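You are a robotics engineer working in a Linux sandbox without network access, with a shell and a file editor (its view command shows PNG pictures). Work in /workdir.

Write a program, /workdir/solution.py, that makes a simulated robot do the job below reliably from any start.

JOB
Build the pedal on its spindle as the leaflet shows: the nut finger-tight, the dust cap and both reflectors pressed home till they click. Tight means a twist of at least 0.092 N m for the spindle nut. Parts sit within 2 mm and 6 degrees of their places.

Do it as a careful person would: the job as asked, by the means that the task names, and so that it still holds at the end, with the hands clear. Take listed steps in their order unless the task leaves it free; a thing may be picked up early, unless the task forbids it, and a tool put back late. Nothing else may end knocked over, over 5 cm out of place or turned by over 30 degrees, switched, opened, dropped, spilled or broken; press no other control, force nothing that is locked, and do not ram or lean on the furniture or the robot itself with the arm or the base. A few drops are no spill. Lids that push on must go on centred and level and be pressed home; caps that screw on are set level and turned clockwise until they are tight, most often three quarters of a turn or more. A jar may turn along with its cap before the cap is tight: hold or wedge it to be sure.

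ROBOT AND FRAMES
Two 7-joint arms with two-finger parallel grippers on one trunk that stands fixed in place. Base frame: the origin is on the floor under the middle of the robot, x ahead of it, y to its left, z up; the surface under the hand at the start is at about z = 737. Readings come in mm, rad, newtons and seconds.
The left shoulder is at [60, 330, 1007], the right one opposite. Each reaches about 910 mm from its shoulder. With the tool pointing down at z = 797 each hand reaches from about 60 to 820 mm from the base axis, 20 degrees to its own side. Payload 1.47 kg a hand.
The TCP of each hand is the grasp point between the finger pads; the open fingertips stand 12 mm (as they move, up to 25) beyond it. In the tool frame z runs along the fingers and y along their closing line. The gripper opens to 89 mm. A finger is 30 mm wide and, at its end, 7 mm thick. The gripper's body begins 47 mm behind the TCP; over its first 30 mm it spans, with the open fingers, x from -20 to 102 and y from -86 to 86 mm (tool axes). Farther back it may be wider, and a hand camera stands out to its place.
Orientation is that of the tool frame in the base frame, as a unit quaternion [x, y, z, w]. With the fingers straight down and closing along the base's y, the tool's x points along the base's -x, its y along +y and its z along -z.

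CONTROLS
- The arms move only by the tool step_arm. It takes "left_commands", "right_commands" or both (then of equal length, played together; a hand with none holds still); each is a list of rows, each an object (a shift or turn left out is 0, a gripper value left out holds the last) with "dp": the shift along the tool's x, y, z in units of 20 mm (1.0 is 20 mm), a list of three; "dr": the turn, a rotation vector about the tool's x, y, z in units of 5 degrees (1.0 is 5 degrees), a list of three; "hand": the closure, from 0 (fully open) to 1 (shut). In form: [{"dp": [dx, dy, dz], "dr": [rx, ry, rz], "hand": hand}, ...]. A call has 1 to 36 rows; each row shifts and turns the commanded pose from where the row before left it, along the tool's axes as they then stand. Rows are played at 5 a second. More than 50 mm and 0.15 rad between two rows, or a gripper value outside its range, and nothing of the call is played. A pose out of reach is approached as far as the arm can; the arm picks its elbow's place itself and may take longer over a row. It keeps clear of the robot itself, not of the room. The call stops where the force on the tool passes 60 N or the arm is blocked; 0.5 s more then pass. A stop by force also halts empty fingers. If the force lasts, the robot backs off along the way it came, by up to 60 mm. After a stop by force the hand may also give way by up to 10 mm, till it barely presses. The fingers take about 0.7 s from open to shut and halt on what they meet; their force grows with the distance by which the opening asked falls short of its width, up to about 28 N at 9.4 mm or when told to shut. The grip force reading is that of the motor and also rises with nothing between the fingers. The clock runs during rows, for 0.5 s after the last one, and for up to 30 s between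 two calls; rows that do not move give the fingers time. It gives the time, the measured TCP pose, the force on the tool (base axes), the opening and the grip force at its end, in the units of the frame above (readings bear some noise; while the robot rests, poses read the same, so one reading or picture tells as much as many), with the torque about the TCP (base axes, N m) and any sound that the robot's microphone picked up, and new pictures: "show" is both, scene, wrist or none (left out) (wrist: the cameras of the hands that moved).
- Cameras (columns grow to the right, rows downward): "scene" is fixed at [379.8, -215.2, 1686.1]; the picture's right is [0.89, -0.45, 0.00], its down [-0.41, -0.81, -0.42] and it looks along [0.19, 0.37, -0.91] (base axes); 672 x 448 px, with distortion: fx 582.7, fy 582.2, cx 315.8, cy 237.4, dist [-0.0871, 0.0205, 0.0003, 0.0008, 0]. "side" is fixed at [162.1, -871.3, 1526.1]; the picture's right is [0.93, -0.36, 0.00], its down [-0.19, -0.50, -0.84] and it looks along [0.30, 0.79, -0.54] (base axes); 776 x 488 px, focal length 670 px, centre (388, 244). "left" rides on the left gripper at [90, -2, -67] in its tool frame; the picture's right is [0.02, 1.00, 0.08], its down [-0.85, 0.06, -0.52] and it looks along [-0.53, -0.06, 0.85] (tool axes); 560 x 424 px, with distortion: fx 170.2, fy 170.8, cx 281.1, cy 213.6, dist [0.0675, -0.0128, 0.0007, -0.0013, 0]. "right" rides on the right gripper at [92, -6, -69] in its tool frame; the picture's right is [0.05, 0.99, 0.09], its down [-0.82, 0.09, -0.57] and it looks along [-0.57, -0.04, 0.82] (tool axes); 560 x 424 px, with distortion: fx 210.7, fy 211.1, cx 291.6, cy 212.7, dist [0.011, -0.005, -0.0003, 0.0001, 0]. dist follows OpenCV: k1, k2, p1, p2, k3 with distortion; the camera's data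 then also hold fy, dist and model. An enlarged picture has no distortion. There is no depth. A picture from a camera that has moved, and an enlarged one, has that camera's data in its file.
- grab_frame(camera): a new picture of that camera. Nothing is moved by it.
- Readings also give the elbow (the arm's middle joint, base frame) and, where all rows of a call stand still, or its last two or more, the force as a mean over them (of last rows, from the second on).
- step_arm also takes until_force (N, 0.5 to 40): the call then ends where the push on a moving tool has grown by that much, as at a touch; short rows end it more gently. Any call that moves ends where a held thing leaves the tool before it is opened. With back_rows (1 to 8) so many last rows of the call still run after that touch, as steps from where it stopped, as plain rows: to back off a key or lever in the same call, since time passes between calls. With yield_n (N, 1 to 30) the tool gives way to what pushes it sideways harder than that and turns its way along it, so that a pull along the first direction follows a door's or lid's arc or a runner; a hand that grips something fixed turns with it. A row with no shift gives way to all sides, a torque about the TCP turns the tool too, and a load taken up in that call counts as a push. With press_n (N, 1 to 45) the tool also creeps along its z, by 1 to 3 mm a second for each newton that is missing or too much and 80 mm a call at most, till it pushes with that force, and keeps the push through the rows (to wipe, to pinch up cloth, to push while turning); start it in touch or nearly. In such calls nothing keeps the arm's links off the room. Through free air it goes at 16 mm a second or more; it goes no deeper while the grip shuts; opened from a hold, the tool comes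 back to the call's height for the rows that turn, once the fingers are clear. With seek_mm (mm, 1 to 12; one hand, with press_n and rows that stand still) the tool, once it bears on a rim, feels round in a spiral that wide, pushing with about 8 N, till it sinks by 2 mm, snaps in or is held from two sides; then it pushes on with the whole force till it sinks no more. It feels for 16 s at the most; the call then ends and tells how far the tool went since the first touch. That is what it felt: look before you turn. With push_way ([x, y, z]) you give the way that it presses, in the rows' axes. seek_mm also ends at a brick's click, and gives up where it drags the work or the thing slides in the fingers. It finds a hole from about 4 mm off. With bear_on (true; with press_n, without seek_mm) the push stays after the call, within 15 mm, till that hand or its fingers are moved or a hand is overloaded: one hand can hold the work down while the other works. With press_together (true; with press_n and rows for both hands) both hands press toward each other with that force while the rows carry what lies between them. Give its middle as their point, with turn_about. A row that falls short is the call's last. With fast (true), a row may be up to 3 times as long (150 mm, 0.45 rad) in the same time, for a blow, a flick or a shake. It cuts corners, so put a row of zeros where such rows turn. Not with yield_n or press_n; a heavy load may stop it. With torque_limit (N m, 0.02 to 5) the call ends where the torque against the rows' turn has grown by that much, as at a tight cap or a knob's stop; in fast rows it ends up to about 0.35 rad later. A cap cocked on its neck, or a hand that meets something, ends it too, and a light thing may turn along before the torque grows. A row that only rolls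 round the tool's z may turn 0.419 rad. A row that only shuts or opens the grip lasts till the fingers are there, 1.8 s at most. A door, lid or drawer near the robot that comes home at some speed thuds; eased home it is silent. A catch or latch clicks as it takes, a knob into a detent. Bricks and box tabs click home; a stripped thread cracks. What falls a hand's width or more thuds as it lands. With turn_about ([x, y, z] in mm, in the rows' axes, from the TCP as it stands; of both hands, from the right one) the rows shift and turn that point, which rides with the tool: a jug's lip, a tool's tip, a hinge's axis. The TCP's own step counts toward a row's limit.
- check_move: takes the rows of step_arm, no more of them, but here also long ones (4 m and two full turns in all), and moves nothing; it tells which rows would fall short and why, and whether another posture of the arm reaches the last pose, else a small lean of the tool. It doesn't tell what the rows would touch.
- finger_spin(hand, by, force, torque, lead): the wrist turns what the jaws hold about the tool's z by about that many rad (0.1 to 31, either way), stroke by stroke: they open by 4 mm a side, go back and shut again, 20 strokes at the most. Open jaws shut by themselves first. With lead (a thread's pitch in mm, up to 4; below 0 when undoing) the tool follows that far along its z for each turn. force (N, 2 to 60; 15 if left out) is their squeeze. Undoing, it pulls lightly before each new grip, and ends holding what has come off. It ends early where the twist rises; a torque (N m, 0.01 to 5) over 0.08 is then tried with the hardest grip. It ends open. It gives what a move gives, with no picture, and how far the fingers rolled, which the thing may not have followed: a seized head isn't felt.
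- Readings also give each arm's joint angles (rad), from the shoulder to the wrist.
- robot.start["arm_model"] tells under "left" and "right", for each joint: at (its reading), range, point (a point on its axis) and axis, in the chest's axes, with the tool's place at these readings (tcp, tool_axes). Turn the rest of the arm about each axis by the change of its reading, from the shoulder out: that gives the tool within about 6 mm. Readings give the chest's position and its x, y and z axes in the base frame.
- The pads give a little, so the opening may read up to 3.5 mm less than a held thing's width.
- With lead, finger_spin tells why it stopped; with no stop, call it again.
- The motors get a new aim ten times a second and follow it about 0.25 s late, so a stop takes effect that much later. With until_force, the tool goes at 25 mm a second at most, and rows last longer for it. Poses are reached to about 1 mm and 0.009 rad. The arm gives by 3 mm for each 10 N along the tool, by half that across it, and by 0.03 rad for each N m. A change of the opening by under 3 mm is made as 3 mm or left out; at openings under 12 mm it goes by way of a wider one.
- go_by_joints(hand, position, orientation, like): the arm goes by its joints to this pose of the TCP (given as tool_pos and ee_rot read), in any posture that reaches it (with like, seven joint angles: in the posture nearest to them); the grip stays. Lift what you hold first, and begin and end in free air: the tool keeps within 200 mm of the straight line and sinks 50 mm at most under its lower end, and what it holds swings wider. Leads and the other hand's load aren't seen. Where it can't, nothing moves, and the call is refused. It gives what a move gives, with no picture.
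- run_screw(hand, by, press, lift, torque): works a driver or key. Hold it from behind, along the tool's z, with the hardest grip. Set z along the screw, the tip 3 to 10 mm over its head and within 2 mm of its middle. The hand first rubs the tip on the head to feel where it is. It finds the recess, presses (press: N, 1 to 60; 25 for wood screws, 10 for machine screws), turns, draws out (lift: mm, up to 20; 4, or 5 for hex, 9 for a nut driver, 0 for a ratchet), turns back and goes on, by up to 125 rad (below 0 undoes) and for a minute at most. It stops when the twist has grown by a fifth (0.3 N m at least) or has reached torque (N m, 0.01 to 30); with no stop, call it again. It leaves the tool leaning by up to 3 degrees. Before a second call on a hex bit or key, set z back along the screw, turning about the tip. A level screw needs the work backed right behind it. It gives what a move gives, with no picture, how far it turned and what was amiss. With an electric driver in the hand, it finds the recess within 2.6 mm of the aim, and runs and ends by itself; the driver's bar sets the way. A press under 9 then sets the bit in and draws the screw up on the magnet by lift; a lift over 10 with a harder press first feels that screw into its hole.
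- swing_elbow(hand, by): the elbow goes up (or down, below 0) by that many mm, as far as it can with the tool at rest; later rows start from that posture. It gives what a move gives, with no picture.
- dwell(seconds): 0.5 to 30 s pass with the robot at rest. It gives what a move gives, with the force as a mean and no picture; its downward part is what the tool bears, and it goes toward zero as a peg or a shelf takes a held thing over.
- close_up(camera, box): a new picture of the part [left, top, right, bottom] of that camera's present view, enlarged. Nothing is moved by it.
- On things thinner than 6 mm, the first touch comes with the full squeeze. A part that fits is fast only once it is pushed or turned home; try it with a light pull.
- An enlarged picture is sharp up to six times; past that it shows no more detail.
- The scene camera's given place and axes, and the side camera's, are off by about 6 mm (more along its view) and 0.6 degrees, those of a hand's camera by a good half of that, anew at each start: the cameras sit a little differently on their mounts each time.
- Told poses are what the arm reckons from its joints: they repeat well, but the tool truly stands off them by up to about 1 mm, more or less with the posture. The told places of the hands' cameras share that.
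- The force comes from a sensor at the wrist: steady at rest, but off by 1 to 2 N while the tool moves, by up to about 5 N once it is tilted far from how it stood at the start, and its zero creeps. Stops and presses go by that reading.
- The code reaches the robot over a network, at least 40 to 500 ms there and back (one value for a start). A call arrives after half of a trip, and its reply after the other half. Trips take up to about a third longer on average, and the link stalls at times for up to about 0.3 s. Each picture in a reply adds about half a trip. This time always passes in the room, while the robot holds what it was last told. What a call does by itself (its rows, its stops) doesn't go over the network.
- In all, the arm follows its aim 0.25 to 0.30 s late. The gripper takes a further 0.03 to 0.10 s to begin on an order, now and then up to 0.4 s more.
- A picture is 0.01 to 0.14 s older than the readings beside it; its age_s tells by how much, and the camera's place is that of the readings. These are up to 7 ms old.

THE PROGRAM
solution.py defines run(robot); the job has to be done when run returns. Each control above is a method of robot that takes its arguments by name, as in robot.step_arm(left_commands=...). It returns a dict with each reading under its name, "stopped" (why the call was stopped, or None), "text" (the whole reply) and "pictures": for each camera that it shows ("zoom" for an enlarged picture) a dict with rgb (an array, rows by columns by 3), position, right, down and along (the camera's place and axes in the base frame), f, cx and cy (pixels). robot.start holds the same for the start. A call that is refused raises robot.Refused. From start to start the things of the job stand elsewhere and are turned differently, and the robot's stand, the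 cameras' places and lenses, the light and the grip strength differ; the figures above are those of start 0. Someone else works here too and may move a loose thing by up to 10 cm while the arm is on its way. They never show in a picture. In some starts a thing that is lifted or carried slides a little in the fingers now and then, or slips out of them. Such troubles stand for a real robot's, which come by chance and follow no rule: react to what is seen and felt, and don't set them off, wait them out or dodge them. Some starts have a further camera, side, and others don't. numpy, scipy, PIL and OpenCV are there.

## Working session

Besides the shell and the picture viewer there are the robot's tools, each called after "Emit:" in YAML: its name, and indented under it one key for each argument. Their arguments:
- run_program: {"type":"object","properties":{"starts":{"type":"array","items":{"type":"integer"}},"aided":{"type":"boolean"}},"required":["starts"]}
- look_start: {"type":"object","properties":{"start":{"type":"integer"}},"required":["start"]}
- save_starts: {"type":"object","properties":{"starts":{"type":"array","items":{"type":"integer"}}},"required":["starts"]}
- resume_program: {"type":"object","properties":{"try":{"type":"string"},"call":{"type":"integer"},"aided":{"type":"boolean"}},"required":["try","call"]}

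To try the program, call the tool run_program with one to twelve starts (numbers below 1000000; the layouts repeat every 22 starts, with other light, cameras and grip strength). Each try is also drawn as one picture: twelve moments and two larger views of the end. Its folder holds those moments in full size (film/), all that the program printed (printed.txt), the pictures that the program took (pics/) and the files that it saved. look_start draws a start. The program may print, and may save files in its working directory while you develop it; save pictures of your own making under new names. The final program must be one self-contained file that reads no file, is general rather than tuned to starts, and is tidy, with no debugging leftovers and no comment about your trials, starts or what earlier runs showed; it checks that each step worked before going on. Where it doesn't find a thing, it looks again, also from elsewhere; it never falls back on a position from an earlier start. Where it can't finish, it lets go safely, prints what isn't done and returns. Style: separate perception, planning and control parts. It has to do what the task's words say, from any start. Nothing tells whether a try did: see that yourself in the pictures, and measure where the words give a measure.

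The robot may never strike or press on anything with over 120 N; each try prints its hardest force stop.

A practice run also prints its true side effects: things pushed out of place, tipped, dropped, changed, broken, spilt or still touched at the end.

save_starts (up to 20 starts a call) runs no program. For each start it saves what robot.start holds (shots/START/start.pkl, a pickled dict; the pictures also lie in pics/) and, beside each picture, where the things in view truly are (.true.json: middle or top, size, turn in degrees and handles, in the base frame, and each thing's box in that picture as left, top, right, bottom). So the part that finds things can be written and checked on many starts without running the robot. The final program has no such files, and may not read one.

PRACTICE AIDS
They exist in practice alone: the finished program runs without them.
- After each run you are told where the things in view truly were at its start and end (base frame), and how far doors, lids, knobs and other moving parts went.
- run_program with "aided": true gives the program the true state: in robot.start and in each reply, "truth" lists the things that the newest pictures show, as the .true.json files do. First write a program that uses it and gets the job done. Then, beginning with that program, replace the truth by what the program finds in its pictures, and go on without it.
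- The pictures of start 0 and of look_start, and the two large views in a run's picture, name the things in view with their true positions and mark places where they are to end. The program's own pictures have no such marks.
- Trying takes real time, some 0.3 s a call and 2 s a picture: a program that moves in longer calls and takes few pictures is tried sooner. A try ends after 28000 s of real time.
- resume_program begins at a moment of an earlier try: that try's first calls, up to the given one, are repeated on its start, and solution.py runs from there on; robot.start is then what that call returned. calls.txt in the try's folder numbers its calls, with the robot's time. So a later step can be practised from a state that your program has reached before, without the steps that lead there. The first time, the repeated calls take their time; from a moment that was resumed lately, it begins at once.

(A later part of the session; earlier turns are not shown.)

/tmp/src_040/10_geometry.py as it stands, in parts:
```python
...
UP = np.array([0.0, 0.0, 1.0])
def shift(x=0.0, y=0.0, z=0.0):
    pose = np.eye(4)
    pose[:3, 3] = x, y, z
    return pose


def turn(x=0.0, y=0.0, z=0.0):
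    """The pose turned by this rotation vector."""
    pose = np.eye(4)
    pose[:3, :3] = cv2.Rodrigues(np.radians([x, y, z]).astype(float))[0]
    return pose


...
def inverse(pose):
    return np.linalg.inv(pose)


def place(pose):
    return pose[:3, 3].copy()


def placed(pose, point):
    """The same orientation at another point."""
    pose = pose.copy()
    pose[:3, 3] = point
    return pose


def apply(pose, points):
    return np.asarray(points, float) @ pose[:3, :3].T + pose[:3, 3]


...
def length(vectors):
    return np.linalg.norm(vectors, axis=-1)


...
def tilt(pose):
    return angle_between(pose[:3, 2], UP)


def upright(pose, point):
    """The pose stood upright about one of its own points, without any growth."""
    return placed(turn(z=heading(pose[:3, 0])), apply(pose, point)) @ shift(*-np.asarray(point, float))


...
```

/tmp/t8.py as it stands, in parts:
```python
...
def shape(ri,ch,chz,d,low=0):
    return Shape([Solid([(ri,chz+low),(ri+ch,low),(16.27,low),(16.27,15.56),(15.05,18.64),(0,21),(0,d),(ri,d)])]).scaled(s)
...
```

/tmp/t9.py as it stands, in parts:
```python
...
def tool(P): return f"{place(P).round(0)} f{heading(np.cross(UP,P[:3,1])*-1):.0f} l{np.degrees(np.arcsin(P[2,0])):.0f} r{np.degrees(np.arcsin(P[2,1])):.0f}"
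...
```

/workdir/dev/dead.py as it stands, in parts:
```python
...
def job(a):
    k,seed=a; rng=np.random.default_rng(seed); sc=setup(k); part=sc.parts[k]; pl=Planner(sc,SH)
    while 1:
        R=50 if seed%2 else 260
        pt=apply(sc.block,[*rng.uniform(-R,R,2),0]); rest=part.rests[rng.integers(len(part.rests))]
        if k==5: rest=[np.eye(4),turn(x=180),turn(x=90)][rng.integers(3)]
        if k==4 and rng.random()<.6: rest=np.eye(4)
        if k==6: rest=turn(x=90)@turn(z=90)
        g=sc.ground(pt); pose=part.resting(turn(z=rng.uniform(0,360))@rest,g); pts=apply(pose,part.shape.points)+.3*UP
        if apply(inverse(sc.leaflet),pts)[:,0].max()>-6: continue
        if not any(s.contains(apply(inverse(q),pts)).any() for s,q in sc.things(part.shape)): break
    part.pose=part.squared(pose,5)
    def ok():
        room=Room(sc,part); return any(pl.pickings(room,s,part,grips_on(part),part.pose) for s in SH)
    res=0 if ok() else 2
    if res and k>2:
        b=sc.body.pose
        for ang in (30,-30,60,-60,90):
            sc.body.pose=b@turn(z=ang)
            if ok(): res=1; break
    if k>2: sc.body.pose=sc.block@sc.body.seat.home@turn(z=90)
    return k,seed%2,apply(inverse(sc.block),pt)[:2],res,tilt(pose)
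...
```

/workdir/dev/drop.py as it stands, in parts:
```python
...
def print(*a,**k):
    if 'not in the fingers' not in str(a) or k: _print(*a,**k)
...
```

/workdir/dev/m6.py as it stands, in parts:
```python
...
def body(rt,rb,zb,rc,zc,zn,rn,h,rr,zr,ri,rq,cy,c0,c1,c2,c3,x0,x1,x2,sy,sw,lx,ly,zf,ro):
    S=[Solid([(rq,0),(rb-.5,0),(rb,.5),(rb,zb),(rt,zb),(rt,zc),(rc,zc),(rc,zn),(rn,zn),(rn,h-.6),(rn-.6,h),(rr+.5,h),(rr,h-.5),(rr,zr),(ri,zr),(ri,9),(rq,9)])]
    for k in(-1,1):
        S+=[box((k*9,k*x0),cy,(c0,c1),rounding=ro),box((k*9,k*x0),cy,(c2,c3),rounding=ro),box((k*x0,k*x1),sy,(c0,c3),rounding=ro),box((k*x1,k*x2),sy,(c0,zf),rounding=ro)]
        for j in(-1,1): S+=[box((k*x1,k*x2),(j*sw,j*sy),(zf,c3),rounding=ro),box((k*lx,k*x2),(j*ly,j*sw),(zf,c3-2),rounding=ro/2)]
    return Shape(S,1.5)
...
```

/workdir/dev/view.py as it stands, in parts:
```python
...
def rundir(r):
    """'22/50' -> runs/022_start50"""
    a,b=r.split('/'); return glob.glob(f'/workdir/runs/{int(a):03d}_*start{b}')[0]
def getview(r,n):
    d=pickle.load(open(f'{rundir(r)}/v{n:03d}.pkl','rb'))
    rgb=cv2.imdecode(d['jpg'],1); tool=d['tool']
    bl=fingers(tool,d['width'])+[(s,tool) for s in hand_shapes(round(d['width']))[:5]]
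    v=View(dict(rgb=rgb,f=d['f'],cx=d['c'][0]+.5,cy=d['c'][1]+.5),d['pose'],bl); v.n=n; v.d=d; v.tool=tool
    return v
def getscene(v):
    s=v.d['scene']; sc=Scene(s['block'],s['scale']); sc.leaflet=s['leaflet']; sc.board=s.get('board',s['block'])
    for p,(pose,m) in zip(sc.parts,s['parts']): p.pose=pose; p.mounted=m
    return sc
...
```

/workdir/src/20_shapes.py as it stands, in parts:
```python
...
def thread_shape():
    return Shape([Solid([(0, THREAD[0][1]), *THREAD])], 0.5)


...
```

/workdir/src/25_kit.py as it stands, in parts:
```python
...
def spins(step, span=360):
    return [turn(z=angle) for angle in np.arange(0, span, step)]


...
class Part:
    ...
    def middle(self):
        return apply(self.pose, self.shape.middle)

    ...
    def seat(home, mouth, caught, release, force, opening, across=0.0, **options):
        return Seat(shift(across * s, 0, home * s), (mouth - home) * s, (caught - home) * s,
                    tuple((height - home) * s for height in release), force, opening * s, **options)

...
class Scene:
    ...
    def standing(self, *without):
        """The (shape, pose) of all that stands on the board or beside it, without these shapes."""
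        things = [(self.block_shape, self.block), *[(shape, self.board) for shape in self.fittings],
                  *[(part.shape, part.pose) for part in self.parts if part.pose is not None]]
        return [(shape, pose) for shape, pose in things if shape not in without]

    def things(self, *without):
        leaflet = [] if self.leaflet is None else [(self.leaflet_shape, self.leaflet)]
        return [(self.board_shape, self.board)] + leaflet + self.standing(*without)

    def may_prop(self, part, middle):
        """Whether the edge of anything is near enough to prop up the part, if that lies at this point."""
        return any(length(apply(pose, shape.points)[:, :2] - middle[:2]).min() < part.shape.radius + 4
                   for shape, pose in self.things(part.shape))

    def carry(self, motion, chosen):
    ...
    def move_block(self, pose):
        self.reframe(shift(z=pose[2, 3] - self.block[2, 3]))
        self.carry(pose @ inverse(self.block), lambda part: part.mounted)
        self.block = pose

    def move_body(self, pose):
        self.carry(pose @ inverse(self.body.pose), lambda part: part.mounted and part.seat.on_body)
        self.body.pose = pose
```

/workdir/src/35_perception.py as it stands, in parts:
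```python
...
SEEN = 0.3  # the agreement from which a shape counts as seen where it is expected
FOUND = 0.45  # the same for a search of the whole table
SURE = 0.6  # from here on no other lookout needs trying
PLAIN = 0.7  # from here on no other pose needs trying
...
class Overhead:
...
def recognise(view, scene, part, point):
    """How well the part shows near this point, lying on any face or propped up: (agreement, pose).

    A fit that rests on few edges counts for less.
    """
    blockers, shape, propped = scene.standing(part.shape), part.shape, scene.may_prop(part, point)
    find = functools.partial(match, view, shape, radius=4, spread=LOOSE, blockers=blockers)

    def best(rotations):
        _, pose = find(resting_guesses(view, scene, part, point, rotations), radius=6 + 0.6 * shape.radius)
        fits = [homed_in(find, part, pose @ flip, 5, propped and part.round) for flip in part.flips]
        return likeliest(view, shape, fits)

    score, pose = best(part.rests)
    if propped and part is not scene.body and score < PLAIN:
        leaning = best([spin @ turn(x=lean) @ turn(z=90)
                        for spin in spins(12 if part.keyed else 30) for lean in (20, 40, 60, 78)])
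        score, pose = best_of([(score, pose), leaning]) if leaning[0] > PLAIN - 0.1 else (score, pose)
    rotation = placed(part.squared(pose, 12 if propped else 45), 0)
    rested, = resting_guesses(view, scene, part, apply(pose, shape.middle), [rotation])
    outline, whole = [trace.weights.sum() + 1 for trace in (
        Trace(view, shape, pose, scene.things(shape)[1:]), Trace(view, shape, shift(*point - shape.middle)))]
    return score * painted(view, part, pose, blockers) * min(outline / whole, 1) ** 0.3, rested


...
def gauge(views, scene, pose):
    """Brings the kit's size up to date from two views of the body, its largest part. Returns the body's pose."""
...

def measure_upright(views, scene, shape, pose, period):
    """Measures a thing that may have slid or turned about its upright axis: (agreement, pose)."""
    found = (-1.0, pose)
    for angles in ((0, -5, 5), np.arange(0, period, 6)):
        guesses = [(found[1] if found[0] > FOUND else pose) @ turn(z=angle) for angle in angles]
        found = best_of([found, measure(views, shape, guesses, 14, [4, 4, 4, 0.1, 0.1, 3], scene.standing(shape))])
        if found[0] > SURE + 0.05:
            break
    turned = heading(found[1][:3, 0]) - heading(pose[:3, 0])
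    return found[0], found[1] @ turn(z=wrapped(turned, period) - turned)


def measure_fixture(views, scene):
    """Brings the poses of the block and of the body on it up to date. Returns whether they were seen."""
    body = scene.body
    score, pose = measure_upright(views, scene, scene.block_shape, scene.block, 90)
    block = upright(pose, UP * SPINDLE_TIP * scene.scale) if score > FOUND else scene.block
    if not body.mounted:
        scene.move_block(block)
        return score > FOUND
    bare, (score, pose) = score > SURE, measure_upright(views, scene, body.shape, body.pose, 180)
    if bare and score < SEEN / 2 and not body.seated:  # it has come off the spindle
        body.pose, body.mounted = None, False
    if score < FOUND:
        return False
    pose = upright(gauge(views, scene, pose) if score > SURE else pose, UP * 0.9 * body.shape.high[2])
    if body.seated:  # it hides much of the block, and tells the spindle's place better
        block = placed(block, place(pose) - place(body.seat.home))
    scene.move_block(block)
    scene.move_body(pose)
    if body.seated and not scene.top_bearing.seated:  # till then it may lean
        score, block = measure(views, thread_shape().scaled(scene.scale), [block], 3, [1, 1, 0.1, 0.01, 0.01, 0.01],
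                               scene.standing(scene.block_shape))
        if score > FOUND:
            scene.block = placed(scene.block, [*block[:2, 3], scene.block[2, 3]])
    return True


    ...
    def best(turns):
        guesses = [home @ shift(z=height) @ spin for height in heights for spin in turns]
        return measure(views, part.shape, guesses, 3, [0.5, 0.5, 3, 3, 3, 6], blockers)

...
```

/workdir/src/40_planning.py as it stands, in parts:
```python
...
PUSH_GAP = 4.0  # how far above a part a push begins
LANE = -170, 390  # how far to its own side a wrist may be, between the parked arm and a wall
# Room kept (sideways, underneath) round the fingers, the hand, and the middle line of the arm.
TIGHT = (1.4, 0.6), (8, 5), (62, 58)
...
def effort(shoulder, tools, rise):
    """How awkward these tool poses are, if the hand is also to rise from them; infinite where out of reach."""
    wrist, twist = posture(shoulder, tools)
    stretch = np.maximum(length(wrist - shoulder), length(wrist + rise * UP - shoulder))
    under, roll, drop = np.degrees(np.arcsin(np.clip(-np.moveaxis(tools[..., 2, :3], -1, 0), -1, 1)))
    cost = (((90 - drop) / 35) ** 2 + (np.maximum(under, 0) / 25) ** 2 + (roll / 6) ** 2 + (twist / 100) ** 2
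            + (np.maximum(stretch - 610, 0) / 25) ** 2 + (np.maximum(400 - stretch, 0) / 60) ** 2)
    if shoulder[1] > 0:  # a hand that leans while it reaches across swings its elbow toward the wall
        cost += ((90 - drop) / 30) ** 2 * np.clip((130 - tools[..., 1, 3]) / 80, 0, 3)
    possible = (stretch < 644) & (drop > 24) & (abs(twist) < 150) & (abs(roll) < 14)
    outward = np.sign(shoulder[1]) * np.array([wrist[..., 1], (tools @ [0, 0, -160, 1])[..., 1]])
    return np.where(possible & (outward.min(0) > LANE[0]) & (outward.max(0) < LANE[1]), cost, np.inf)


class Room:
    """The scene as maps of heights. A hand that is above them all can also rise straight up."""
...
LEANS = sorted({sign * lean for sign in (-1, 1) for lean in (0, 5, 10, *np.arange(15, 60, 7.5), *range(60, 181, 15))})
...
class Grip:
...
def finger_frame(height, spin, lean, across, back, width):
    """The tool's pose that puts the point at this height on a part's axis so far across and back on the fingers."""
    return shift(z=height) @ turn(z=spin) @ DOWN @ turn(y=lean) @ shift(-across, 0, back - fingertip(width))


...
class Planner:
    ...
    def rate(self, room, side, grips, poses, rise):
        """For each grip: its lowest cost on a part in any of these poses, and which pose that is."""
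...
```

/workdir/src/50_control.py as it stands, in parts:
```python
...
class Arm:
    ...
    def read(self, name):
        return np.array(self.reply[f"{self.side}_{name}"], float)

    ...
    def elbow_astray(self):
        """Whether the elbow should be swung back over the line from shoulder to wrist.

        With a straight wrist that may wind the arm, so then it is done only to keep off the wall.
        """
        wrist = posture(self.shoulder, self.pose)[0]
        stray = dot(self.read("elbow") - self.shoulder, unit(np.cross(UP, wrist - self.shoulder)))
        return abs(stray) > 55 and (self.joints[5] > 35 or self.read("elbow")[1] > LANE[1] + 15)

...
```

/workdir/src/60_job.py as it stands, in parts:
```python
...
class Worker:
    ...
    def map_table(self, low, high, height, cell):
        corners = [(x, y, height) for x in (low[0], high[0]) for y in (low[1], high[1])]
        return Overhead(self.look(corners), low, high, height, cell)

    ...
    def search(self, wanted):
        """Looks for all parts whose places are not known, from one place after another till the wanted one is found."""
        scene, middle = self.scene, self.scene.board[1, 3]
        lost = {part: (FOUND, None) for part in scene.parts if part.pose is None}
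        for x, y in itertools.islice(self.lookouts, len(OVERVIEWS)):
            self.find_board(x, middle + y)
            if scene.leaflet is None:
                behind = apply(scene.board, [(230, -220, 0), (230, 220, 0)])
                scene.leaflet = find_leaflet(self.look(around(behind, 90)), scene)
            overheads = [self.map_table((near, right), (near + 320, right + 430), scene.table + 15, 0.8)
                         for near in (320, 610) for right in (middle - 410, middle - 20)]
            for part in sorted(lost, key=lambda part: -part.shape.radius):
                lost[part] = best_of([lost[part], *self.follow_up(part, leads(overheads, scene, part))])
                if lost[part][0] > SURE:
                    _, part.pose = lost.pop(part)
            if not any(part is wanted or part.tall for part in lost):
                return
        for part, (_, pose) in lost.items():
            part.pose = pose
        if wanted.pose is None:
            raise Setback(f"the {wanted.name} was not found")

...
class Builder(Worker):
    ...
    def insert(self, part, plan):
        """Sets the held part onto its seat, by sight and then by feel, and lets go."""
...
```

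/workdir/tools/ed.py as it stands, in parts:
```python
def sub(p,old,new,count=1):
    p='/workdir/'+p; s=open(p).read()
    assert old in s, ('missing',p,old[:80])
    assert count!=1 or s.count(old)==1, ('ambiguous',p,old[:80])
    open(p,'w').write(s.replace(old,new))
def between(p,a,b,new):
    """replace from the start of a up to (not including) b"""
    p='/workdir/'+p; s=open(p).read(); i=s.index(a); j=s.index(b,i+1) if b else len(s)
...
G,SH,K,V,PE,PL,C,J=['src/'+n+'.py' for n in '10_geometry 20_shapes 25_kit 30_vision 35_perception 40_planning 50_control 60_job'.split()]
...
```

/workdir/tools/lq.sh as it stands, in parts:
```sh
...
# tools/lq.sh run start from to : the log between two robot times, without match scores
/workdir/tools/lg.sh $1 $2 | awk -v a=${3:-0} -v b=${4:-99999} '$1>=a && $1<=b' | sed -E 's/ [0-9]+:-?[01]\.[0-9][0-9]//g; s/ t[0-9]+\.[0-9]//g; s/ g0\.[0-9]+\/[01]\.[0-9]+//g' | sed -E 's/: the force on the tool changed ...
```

Emit:
run_program:
  starts: [190]
  aided: true

```text
start 190: the program ran to its end; ended at 121 s after 112 calls; force stops 0; side effects: none; picture: runs/049_start190/film.png
truly, at the start (base frame, mm): pedal seal middle [553.0, 97.0, 762.0], turned -69.0 degrees; red sealed bearing middle [620.0, 108.0, 763.0], turned -71.0 degrees; pedal body middle [660.0, 202.0, 780.0], turned 178.0 degrees; green sealed bearing middle [595.0, -167.0, 764.0], turned -96.0 degrees; spindle nut middle [659.0, -232.0, 746.0], turned 76.0 degrees; dust cap middle [787.0, 27.0, 752.0], turned 96.0 degrees; pedal reflector middle [715.0, -99.0, 777.0], turned 116.0 degrees; pedal reflector middle [764.0, -129.0, 777.0], turned 111.0 degrees; spindle block middle [624.0, -27.0, 814.0], turned -81.0 degrees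; pedal board middle [652.0, -23.0, 754.0], turned -81.0 degrees
truly, at the end (base frame, mm): pedal seal middle [553.0, 97.0, 762.0], turned -69.0 degrees; red sealed bearing middle [620.0, 108.0, 763.0], turned -71.0 degrees; pedal body middle [660.0, 202.0, 780.0], turned 178.0 degrees; green sealed bearing middle [595.0, -167.0, 764.0], turned -96.0 degrees; spindle nut middle [619.0, -251.0, 746.0], turned 150.0 degrees; dust cap middle [787.0, 27.0, 752.0], turned 96.0 degrees; pedal reflector middle [715.0, -99.0, 777.0], turned 116.0 degrees; pedal reflector middle [764.0, -129.0, 777.0], turned 111.0 degrees; spindle block middle [624.0, -27.0, 814.0], turned -81.0 degrees; pedal board middle [652.0, -23.0, 754.0], turned -81.0 degrees; pedal leaflet middle [927.0, 32.0, 876.0], turned -88.0 degrees
nut 0 (-25, 0) 10.1 [-0.6 -0.5  4.9] [[0.7, -0.1, 4.9], [1.5, -0.1, 5.3], [1.3, -0.1, 5.4], [1.2, -0.1, 6.1], [1.5, 0.1, 6.0]] [-23.   1.   0.] 0
nut 10 (-25, 0) 9.0 [-0.6 -0.6  4.6] [[0.6, 0.0, 3.4], [0.3, -0.1, 4.2], [-0.7, 0.3, 2.4], [-0.1, -0.2, -0.1], [-0.2, 0.0, -0.1]] [-8.  1.  2.] 90
nut 10 (0, -25) 7.4 [-1.3 -0.4  5. ] [[0.0, 1.4, 4.1], [0.3, 1.1, 3.6], [-0.2, 1.4, 4.0], [-0.1, 0.5, 4.2], [-0.3, -1.0, 4.2]] [  2. -21.   0.] 90
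nut 0 (-25, 0) 8.1 [-4.9 -1.4 13.7] [[3.1, 0.6, 10.1], [3.6, 0.5, 9.8], [3.6, 1.0, 9.6], [3.4, 0.9, 10.1], [1.6, 0.8, 11.4]] [-12.   0.  -2.] 180
nut 20 (-25, 0) 8.0 [-1.2 -0.1  4.4] [[-0.3, 0.0, 2.5], [1.0, 0.2, 2.3], [1.3, -0.2, 2.5], [1.8, -0.5, 2.9], [1.6, -0.3, 2.3]] [1. 0. 0.] 180
```

```bash
cd /workdir && python3 - <<'EOF'
s=open('dev/dead.py').read()
a=s.index("    if res and k>2:"); b=s.index("    if k>2: sc.body.pose")
s=s[:a]+'''    if res:
        top=apply(part.pose,part.shape.points); top=top[top[:,2]>top[:,2].max()-.6]; c=top.mean(0); r=max(length(top-c).min(),np.percentile(length(top-c),60) if part.round or k==4 else 0)
        G=[]
        for lean in [l for l in LEANS if abs(l)<61]:
            L=np.radians(lean)
            for ac in ((-12-r,-12,0,12,12+r) if abs(lean)<=MAXL else -12*np.sign(lean)-4*np.sin(L)+np.array([0,r,-r])):
                for y in (0,-4-r*.7,4+r*.7):
                    G.append(Grip(shift(y=y)@finger_frame(0,0,lean,ac,4-4*np.cos(L),0),0,0,0))
        room=Room(sc,part)
        if any(np.isfinite(pl.rate(room,s,G,[shift(*c)@q for q in spins(15)],60)[0]).any() for s in SH): res=1
'''+s[b:]
s=s.replace("def job","MAXL=10\ndef job")
open('dev/dead2.py','w').write(s)
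EOF
time timeout 570 python3 dev/dead2.py 0,3,4,5,6 200
```

```text
seal [array([100,   0,   0]), array([97,  3,  0])]
green bearing [array([52, 32, 16]), array([96,  4,  0])]
nut [array([47, 31, 22]), array([89, 10,  1])]
dust cap [array([76, 20,  4]), array([97,  3,  0])]
first reflector [array([76, 12, 12]), array([95,  5,  0])]
real	2m6.972s
user	3m57.531s
sys	0m4.992s
```

View /tmp/a.png

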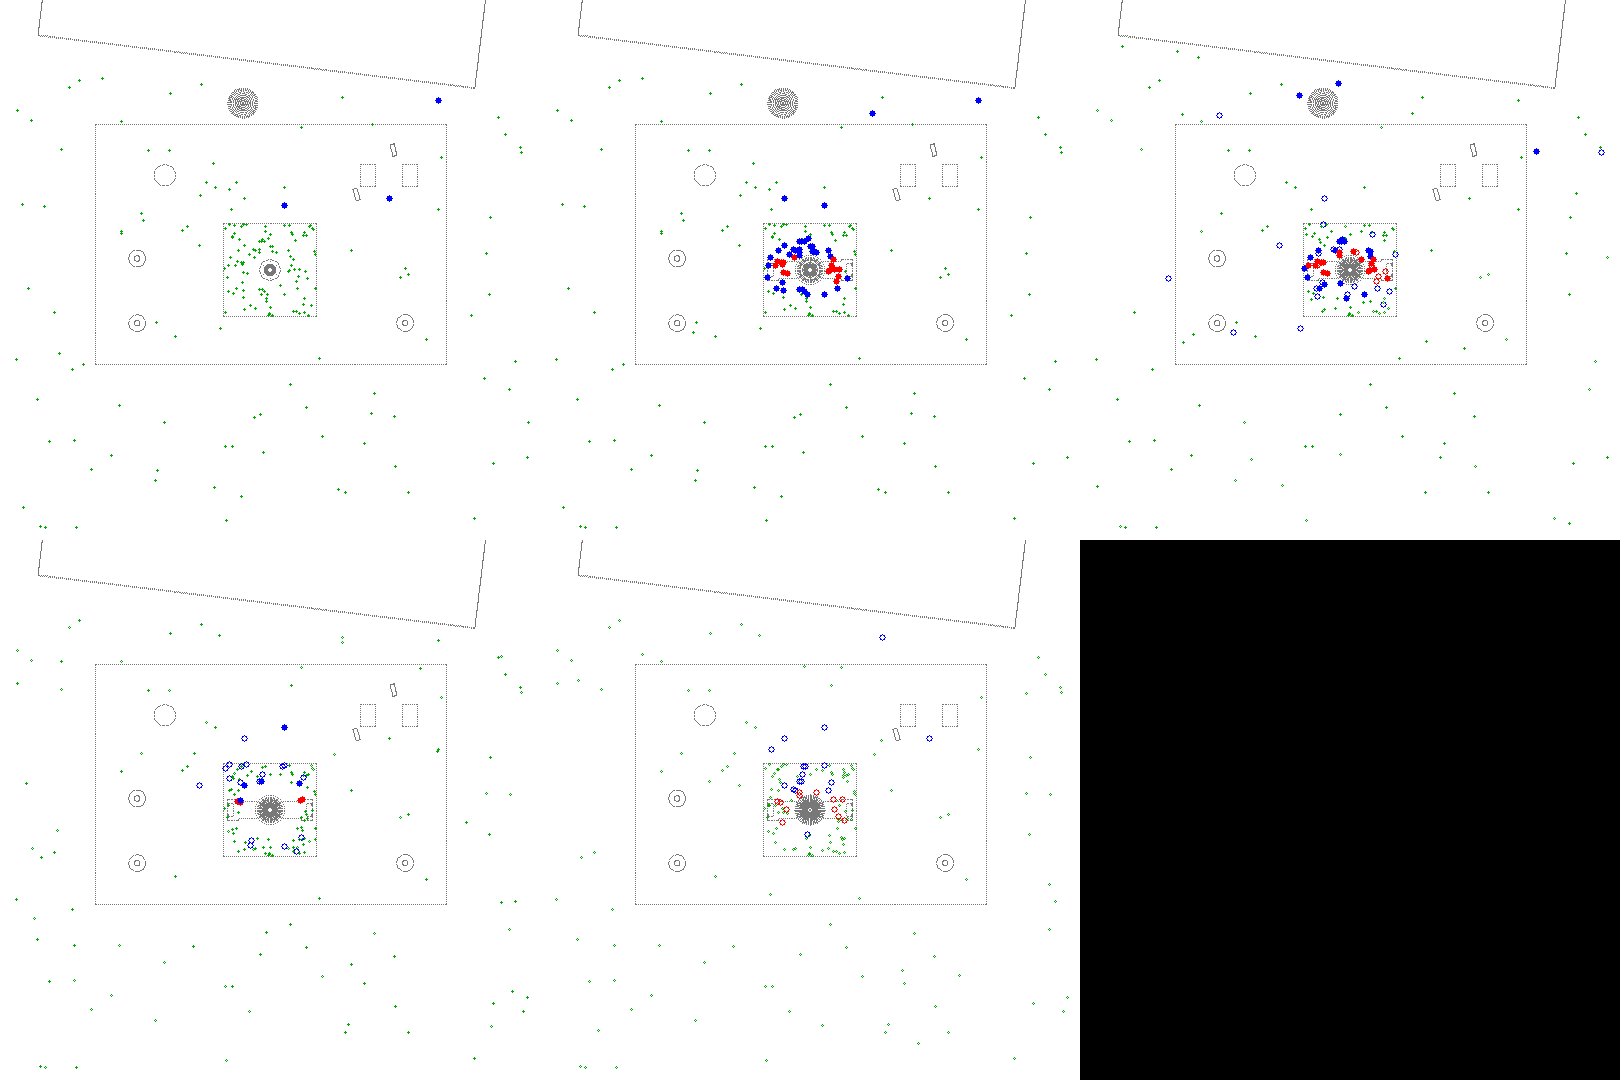

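```bash
cd /workdir && python3 - <<'EOF'
import sys
sys.path.insert(0,'/workdir/tools')
from ed import *
# --- lanes
sub(PL,'''LANE = -170, 390  # how far to its own side a wrist may be, between the parked arm and a wall
''','''ACROSS = 170  # how far a wrist may cross the middle, toward the parked arm
SIDES = -480, 390  # how far out it may go: to a bench on the right, and a wall on the left
''')
sub(PL,'''    outward = np.sign(shoulder[1]) * np.array([wrist[..., 1], (tools @ [0, 0, -160, 1])[..., 1]])
    return np.where(possible & (outward.min(0) > LANE[0]) & (outward.max(0) < LANE[1]), cost, np.inf)
''','''    for y in (wrist[..., 1], (tools @ [0, 0, -160, 1])[..., 1]):
        possible &= (y * np.sign(shoulder[1]) > -ACROSS) & (y > SIDES[0]) & (y < SIDES[1])
    return np.where(possible, cost, np.inf)
''')
sub(C,'LANE[1] + 15','SIDES[1] + 15')
sub(J,'''            overheads = [self.map_table((near, right), (near + 320, right + 430), scene.table + 15, 0.8)
                         for near in (320, 610) for right in (middle - 410, middle - 20)]
''','''            centre = np.array([200 + 0.7 * x, middle + 0.42 * y])
            overheads = [self.map_table(centre + corner, centre + corner + (320, 430), scene.table + 15, 0.8)
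                         for corner in itertools.product((-300, -10), (-410, -20))]
''')
# --- tipped body
sub(K,'''        """Whether the edge of anything is near enough to prop up the part, if that lies at this point."""
        return any(length(apply(pose, shape.points)[:, :2] - middle[:2]).min() < part.shape.radius + 4
                   for shape, pose in self.things(part.shape))
''','''        """Whether the part, lying at this point, may be propped up on an edge nearby or on a wing of its own."""
        gap = min(length(apply(pose, shape.points)[:, :2] - middle[:2]).min()
                  for shape, pose in self.things(part.shape))
        return part is self.body or gap < part.shape.radius + 4
''')
sub(PE,'''    if propped and part is not scene.body and score < PLAIN:
        leaning = best([spin @ turn(x=lean) @ turn(z=90)
                        for spin in spins(12 if part.keyed else 30) for lean in (20, 40, 60, 78)])
''','''    if propped and score < PLAIN:
        step, leans = (12, (23, 90)) if part is scene.body else (12 if part.keyed else 30, (20, 40, 60, 78))
        leaning = best([spin @ turn(x=lean) @ turn(z=90) for spin in spins(step) for lean in leans])
''')
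# --- leaning body on the spindle
sub(PE,'''def measure_upright(views, scene, shape, pose, period):
    """Measures a thing that may have slid or turned about its upright axis: (agreement, pose)."""
    found = (-1.0, pose)
''','''def measure_upright(views, scene, shape, pose, period, lean=0.1):
    """Measures a thing that may have slid or turned about its upright axis: (agreement, pose)."""
    found, spread = (-1.0, pose), [4, 4, 4, lean, lean, 3]
''')
sub(PE,'14, [4, 4, 4, 0.1, 0.1, 3], scene.standing(shape))','14, spread, scene.standing(shape))')
between(PE,'''    bare, (score, pose) = score > SURE''','''        score, block = measure(views, thread_shape()''','''    bare, wobbly = score > SURE, not scene.top_bearing.seated
    score, pose = measure_upright(views, scene, body.shape, body.pose, 180, 2 if wobbly else 0.1)
    if bare and score < SEEN / 2 and not body.seated:  # it has come off the spindle
        body.pose, body.mounted = None, False
    if score < FOUND:
        return False
    found = gauge(views, scene, pose) if score > SURE else pose
    pose = upright(found, UP * 0.9 * body.shape.high[2])
    if body.seated:  # it hides much of the block, and tells the spindle's place better
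        block = placed(block, place(found if wobbly else pose) - place(body.seat.home))
    scene.move_block(block)
    scene.move_body(pose)
    if body.seated and wobbly:
''')
EOF
grep -n "def between" -A8 tools/ed.py; sed -n '/^def measure_fixture/,/^def measure_mounted/p' src/35_perception.py
cat > dev/fixcheck.py <<'EOF'
# re-runs measure_fixture on logged views where the body is mounted and the green bearing is not yet home
exec(open('/workdir/dev/view.py').read().split("if __name__")[0])
from multiprocessing import Pool
_m=measure; LOG=[]
def measure(*a,**k):
    r=_m(*a,**k); LOG.append(f'{r[0]:.2f}/{tilt(r[1]):.1f}'); return r
def job(r):
    out=[]; seated=False
    for l in open(rundir(r)+'/log.txt'):
        if 'transfer nut' in l: break
        if 'transfer green' in l: seated=True
        if ' fixture ' in l and ' body ' in l and len(out)<9:
            ns=sorted(set(map(int,re.findall(r'v(\d+):',l))))[-2:]; vs=[getview(r,n) for n in ns]; sc=getscene(vs[0]); sc.body.seated=seated; sc.gauged=[sc.scale]*3
            for v in vs:
                if v.d['held']: v.blockers.append((next(p.shape for p in sc.parts if p.name==v.d['held'][0]),v.tool@inverse(v.d['held'][1])))
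            LOG.clear(); ok=measure_fixture(vs,sc); old=np.array(re.search(r'fixture \w+ \[([^]]*)\]',l).group(1).split(),float)
            out.append(f"{r} {ns[0]} {int(seated)}{int(sc.top_bearing.mounted)} {ok} d{place(sc.block)-old} old {' '.join(re.findall(r'=(0[.0-9]+)',l)[1:])} new {' '.join(LOG[1:])}")
    return out
if __name__=='__main__':
    with Pool(2) as p:
        for o in p.map(job,sys.argv[1:]): print('\n'.join(o))
EOF
python3 dev/fixcheck.py 47/193 47/187 47/188 47/190 47/195 47/199 44/148 44/157
```

```text
6:def between(p,a,b,new):
7-    """replace from the start of a up to (not including) b"""
8-    p='/workdir/'+p; s=open(p).read(); i=s.index(a); j=s.index(b,i+1) if b else len(s)
9-    open(p,'w').write(s[:i]+new+s[j:])
10-G,SH,K,V,PE,PL,C,J=['src/'+n+'.py' for n in '10_geometry 20_shapes 25_kit 30_vision 35_perception 40_planning 50_control 60_job'.split()]
11-L='dev/log.py'
def measure_fixture(views, scene):
    """Brings the poses of the block and of the body on it up to date. Returns whether they were seen."""
    body = scene.body
    score, pose = measure_upright(views, scene, scene.block_shape, scene.block, 90)
    block = upright(pose, UP * SPINDLE_TIP * scene.scale) if score > FOUND else scene.block
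    if not body.mounted:
        scene.move_block(block)
        return score > FOUND
    bare, wobbly = score > SURE, not scene.top_bearing.seated
    score, pose = measure_upright(views, scene, body.shape, body.pose, 180, 2 if wobbly else 0.1)
    if bare and score < SEEN / 2 and not body.seated:  # it has come off the spindle
        body.pose, body.mounted = None, False
    if score < FOUND:
        return False
    found = gauge(views, scene, pose) if score > SURE else pose
    pose = upright(found, UP * 0.9 * body.shape.high[2])
    if body.seated:  # it hides much of the block, and tells the spindle's place better
        block = placed(block, place(found if wobbly else pose) - place(body.seat.home))
    scene.move_block(block)
    scene.move_body(pose)
    if body.seated and wobbly:
        score, block = measure(views, thread_shape().scaled(scene.scale), [block], 3, [1, 1, 0.1, 0.01, 0.01, 0.01],
                               scene.standing(scene.block_shape))
        if score > FOUND:
            scene.block = placed(scene.block, [*block[:2, 3], scene.block[2, 3]])
    return True


def measure_mounted(views, scene, part):
47/193 48 00 True d[ 0.23  0.2  -0.15] old 0.40 0.40 new 0.51/2.0 0.67/3.7
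47/193 51 00 True d[-0.  0. -0.] old 0.44 0.46 new 0.53/2.4 0.70/3.7
47/193 53 00 True d[0.13 0.26 0.15] old 0.44 0.44 new 0.50/1.2 0.68/3.7
47/193 56 00 True d[ 0.    0.02 -1.32] old 0.49 0.46 0.89 new 0.73/3.7
47/193 58 00 True d[-0.04 -0.04 -1.59] old 0.37 0.54 0.88 new 0.39/2.9 0.72/3.1
47/193 62 10 True d[-0.   -0.    0.83] old 0.50 0.50 0.90 new 0.73/3.4 0.90/0.0
47/193 66 11 True d[0.55 0.51 1.2 ] old 0.37 0.37 new 0.68/3.6 0.15/0.0
47/193 69 11 True d[0.97 0.49 1.1 ] old 0.41 0.41 new 0.67/3.6 0.40/0.0
47/193 72 11 True d[1.27 0.04 0.94] old 0.44 0.44 new 0.68/3.5 0.12/0.0
47/187 51 00 True d[-0.  0.  0.] old 0.59 0.45 new 0.78/3.2
47/187 53 00 True d[-3.58 -1.91 -1.18] old 0.67 0.31 new 0.72/3.3
47/187 55 00 True d[-3.58 -1.95 -1.27] old 0.35 0.38 new 0.37/1.5 0.78/3.3
47/187 58 00 True d[ 0.01 -0.03 -1.05] old 0.29 0.52 0.86 new 0.31/1.1 0.74/3.2
47/187 60 00 True d[-0.03  0.04 -0.72] old 0.59 0.58 0.87 new 0.74/3.3
47/187 64 10 True d[-0.61 -0.02 -0.07] old 0.41 0.45 0.64 new 0.43/1.8 0.74/3.4 0.85/0.0
47/187 68 11 True d[-3.2  -1.64  1.26] old 0.52 0.51 0.22 new 0.73/3.5 0.16/0.0
47/187 70 11 True d[-1.18 -0.52  0.9 ] old 0.63 0.51 0.58 0.61 new 0.63/0.1 0.70/2.7 0.76/0.0
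47/187 72 11 True d[ 0.21 -0.18 -0.01] old 0.57 0.70 0.45 new 0.57/0.0 0.70/0.1 0.43/0.0
47/188 46 00 True d[ 0. -0. -0.] old 0.71 new 0.71/0.1
47/188 48 00 True d[-0.26 -0.   -0.24] old 0.68 0.79 new 0.68/0.0
47/188 50 00 True d[ 0.07  0.09 -0.44] old 0.43 0.32 0.68 0.78 new 0.43/0.1 0.30/1.6 0.68/0.1
47/188 54 10 True d[-0.   -0.    0.01] old 0.71 0.80 new 0.71/0.0 0.80/0.0
47/188 58 11 True d[ 0.02 -0.02 -0.01] old 0.42 0.62 0.62 0.34 new 0.42/0.2 0.62/0.0 0.62/0.0 0.38/0.0
47/188 60 11 True d[0.13 0.05 0.  ] old 0.62 0.67 0.46 new 0.62/0.1 0.67/0.3 0.52/0.0
47/190 44 00 True d[ 0. -0.  0.] old 0.69 new 0.69/0.2
47/190 46 00 True d[ 0.01  0.02 -0.08] old 0.67 0.82 new 0.67/0.3
47/190 48 00 True d[-0.01  0.03 -0.31] old 0.30 0.74 0.80 new 0.31/0.5 0.72/0.4
47/190 60 10 True d[ 0.02  0.01 -0.  ] old 0.76 0.89 new 0.76/0.2 0.90/0.0
47/190 63 10 True d[ 0.  0. -0.] old 0.71 0.91 new 0.72/0.2 0.91/0.0
47/190 67 10 True d[-0.   -0.    0.31] old 0.70 0.90 new 0.71/0.2 0.90/0.0
47/190 71 11 True d[-0.09 -0.14 -0.  ] old 0.69 0.74 new 0.69/0.2 0.73/0.0
47/190 73 11 True d[0.04 0.02 0.01] old 0.76 0.84 new 0.73/0.2 0.74/0.0
47/195 54 00 True d[ 0. -0. -0.] old 0.72 new 0.74/1.4
47/195 56 00 True d[ 0.    0.01 -0.7 ] old 0.74 0.86 new 0.77/1.5
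47/195 58 00 True d[ 0.02  0.01 -0.64] old 0.31 0.70 0.88 new 0.34/1.4 0.78/1.5
47/195 62 10 True d[ 0.11 -0.12  0.02] old 0.69 0.83 new 0.78/1.6 0.83/0.0
47/195 66 11 True d[ 0.32 -0.36  0.04] old 0.64 0.74 0.68 new 0.74/1.7 0.64/0.0
47/195 68 11 True d[ 0.03  0.01 -0.32] old 0.66 0.76 0.54 new 0.66/0.2 0.76/0.5 0.53/0.0
47/195 70 11 True d[ 0.15 -0.07  0.  ] old 0.74 new 0.72/0.5 0.55/0.0
47/195 72 11 True d[ 0.25 -0.17  0.01] old 0.74 new 0.74/0.4 0.57/0.0
47/199 53 00 True d[-0.  0.  0.] old 0.64 0.66 new 0.73/2.6
47/199 55 00 True d[-0.    0.   -0.87] old 0.60 0.56 0.88 new 0.74/2.7
47/199 57 00 True d[-0.13  0.12 -1.48] old 0.33 0.63 0.89 new 0.37/2.3 0.79/2.8
47/199 65 10 True d[-0.    0.    0.07] old 0.64 0.72 0.87 new 0.73/2.4 0.87/0.0
47/199 69 11 True d[ 3.52 -0.14 -0.04] old 0.52 0.60 0.31 new 0.72/2.5 0.65/0.0
47/199 71 11 True d[ 0.57 -0.07  0.03] old 0.66 0.51 new 0.67/1.3 -0.04/0.0
47/199 73 11 True d[-0.01  0.03  0.01] old 0.73 0.45 new 0.73/0.2 0.48/0.0
44/148 48 00 True d[-0. -0. -0.] old 0.64 0.70 new 0.73/2.0
44/148 50 00 True d[ 0. -0.  0.] old 0.74 new 0.74/1.0
44/148 52 00 True d[-0.02 -0.03 -0.54] old 0.70 0.88 new 0.74/1.1
44/148 54 00 True d[-0.09 -0.05 -0.63] old 0.35 0.80 0.88 new 0.32/1.4 0.78/1.2
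44/148 58 10 True d[0.05 0.04 0.02] old 0.77 0.90 new 0.77/1.2 0.90/0.0
44/148 62 11 True d[0.38 0.85 0.02] old 0.73 0.62 new 0.75/1.2 0.35/0.0
44/148 64 11 True d[0.35 0.84 0.  ] old 0.76 0.53 new 0.76/0.8 0.70/0.0
44/148 66 11 True d[0.78 0.4  0.01] old 0.70 new 0.70/0.7 0.47/0.0
44/148 68 11 True d[0.43 0.26 0.  ] old 0.71 new 0.71/0.7 0.57/0.0
44/157 50 00 True d[-0. -0. -0.] old 0.49 0.52 new 0.72/3.2
44/157 52 00 True d[ 0.  0. -0.] old 0.46 0.47 new 0.75/3.5
44/157 54 00 True d[ 0.08 -0.   -1.  ] old 0.46 0.47 0.87 new 0.72/3.5
44/157 56 00 True d[ 0.03  0.01 -0.99] old 0.60 0.24 0.54 0.79 new 0.60/0.5 0.30/0.9 0.76/3.3
44/157 64 10 True d[0.  0.  0.3] old 0.55 0.56 0.81 new 0.77/3.3 0.83/0.0
44/157 68 11 True d[-0.66  0.27  0.18] old 0.52 0.55 0.47 new 0.75/3.4 0.17/0.0
44/157 70 11 True d[-3.    0.61  0.03] old 0.56 0.56 0.36 new 0.71/2.5 0.50/0.0
44/157 72 11 True d[-2.37 -0.24  0.04] old 0.61 0.66 0.45 new 0.73/1.9 0.48/0.0
44/157 74 11 True d[-2.49 -0.02  0.03] old 0.63 0.71 0.35 new 0.74/1.7 0.51/0.0
```

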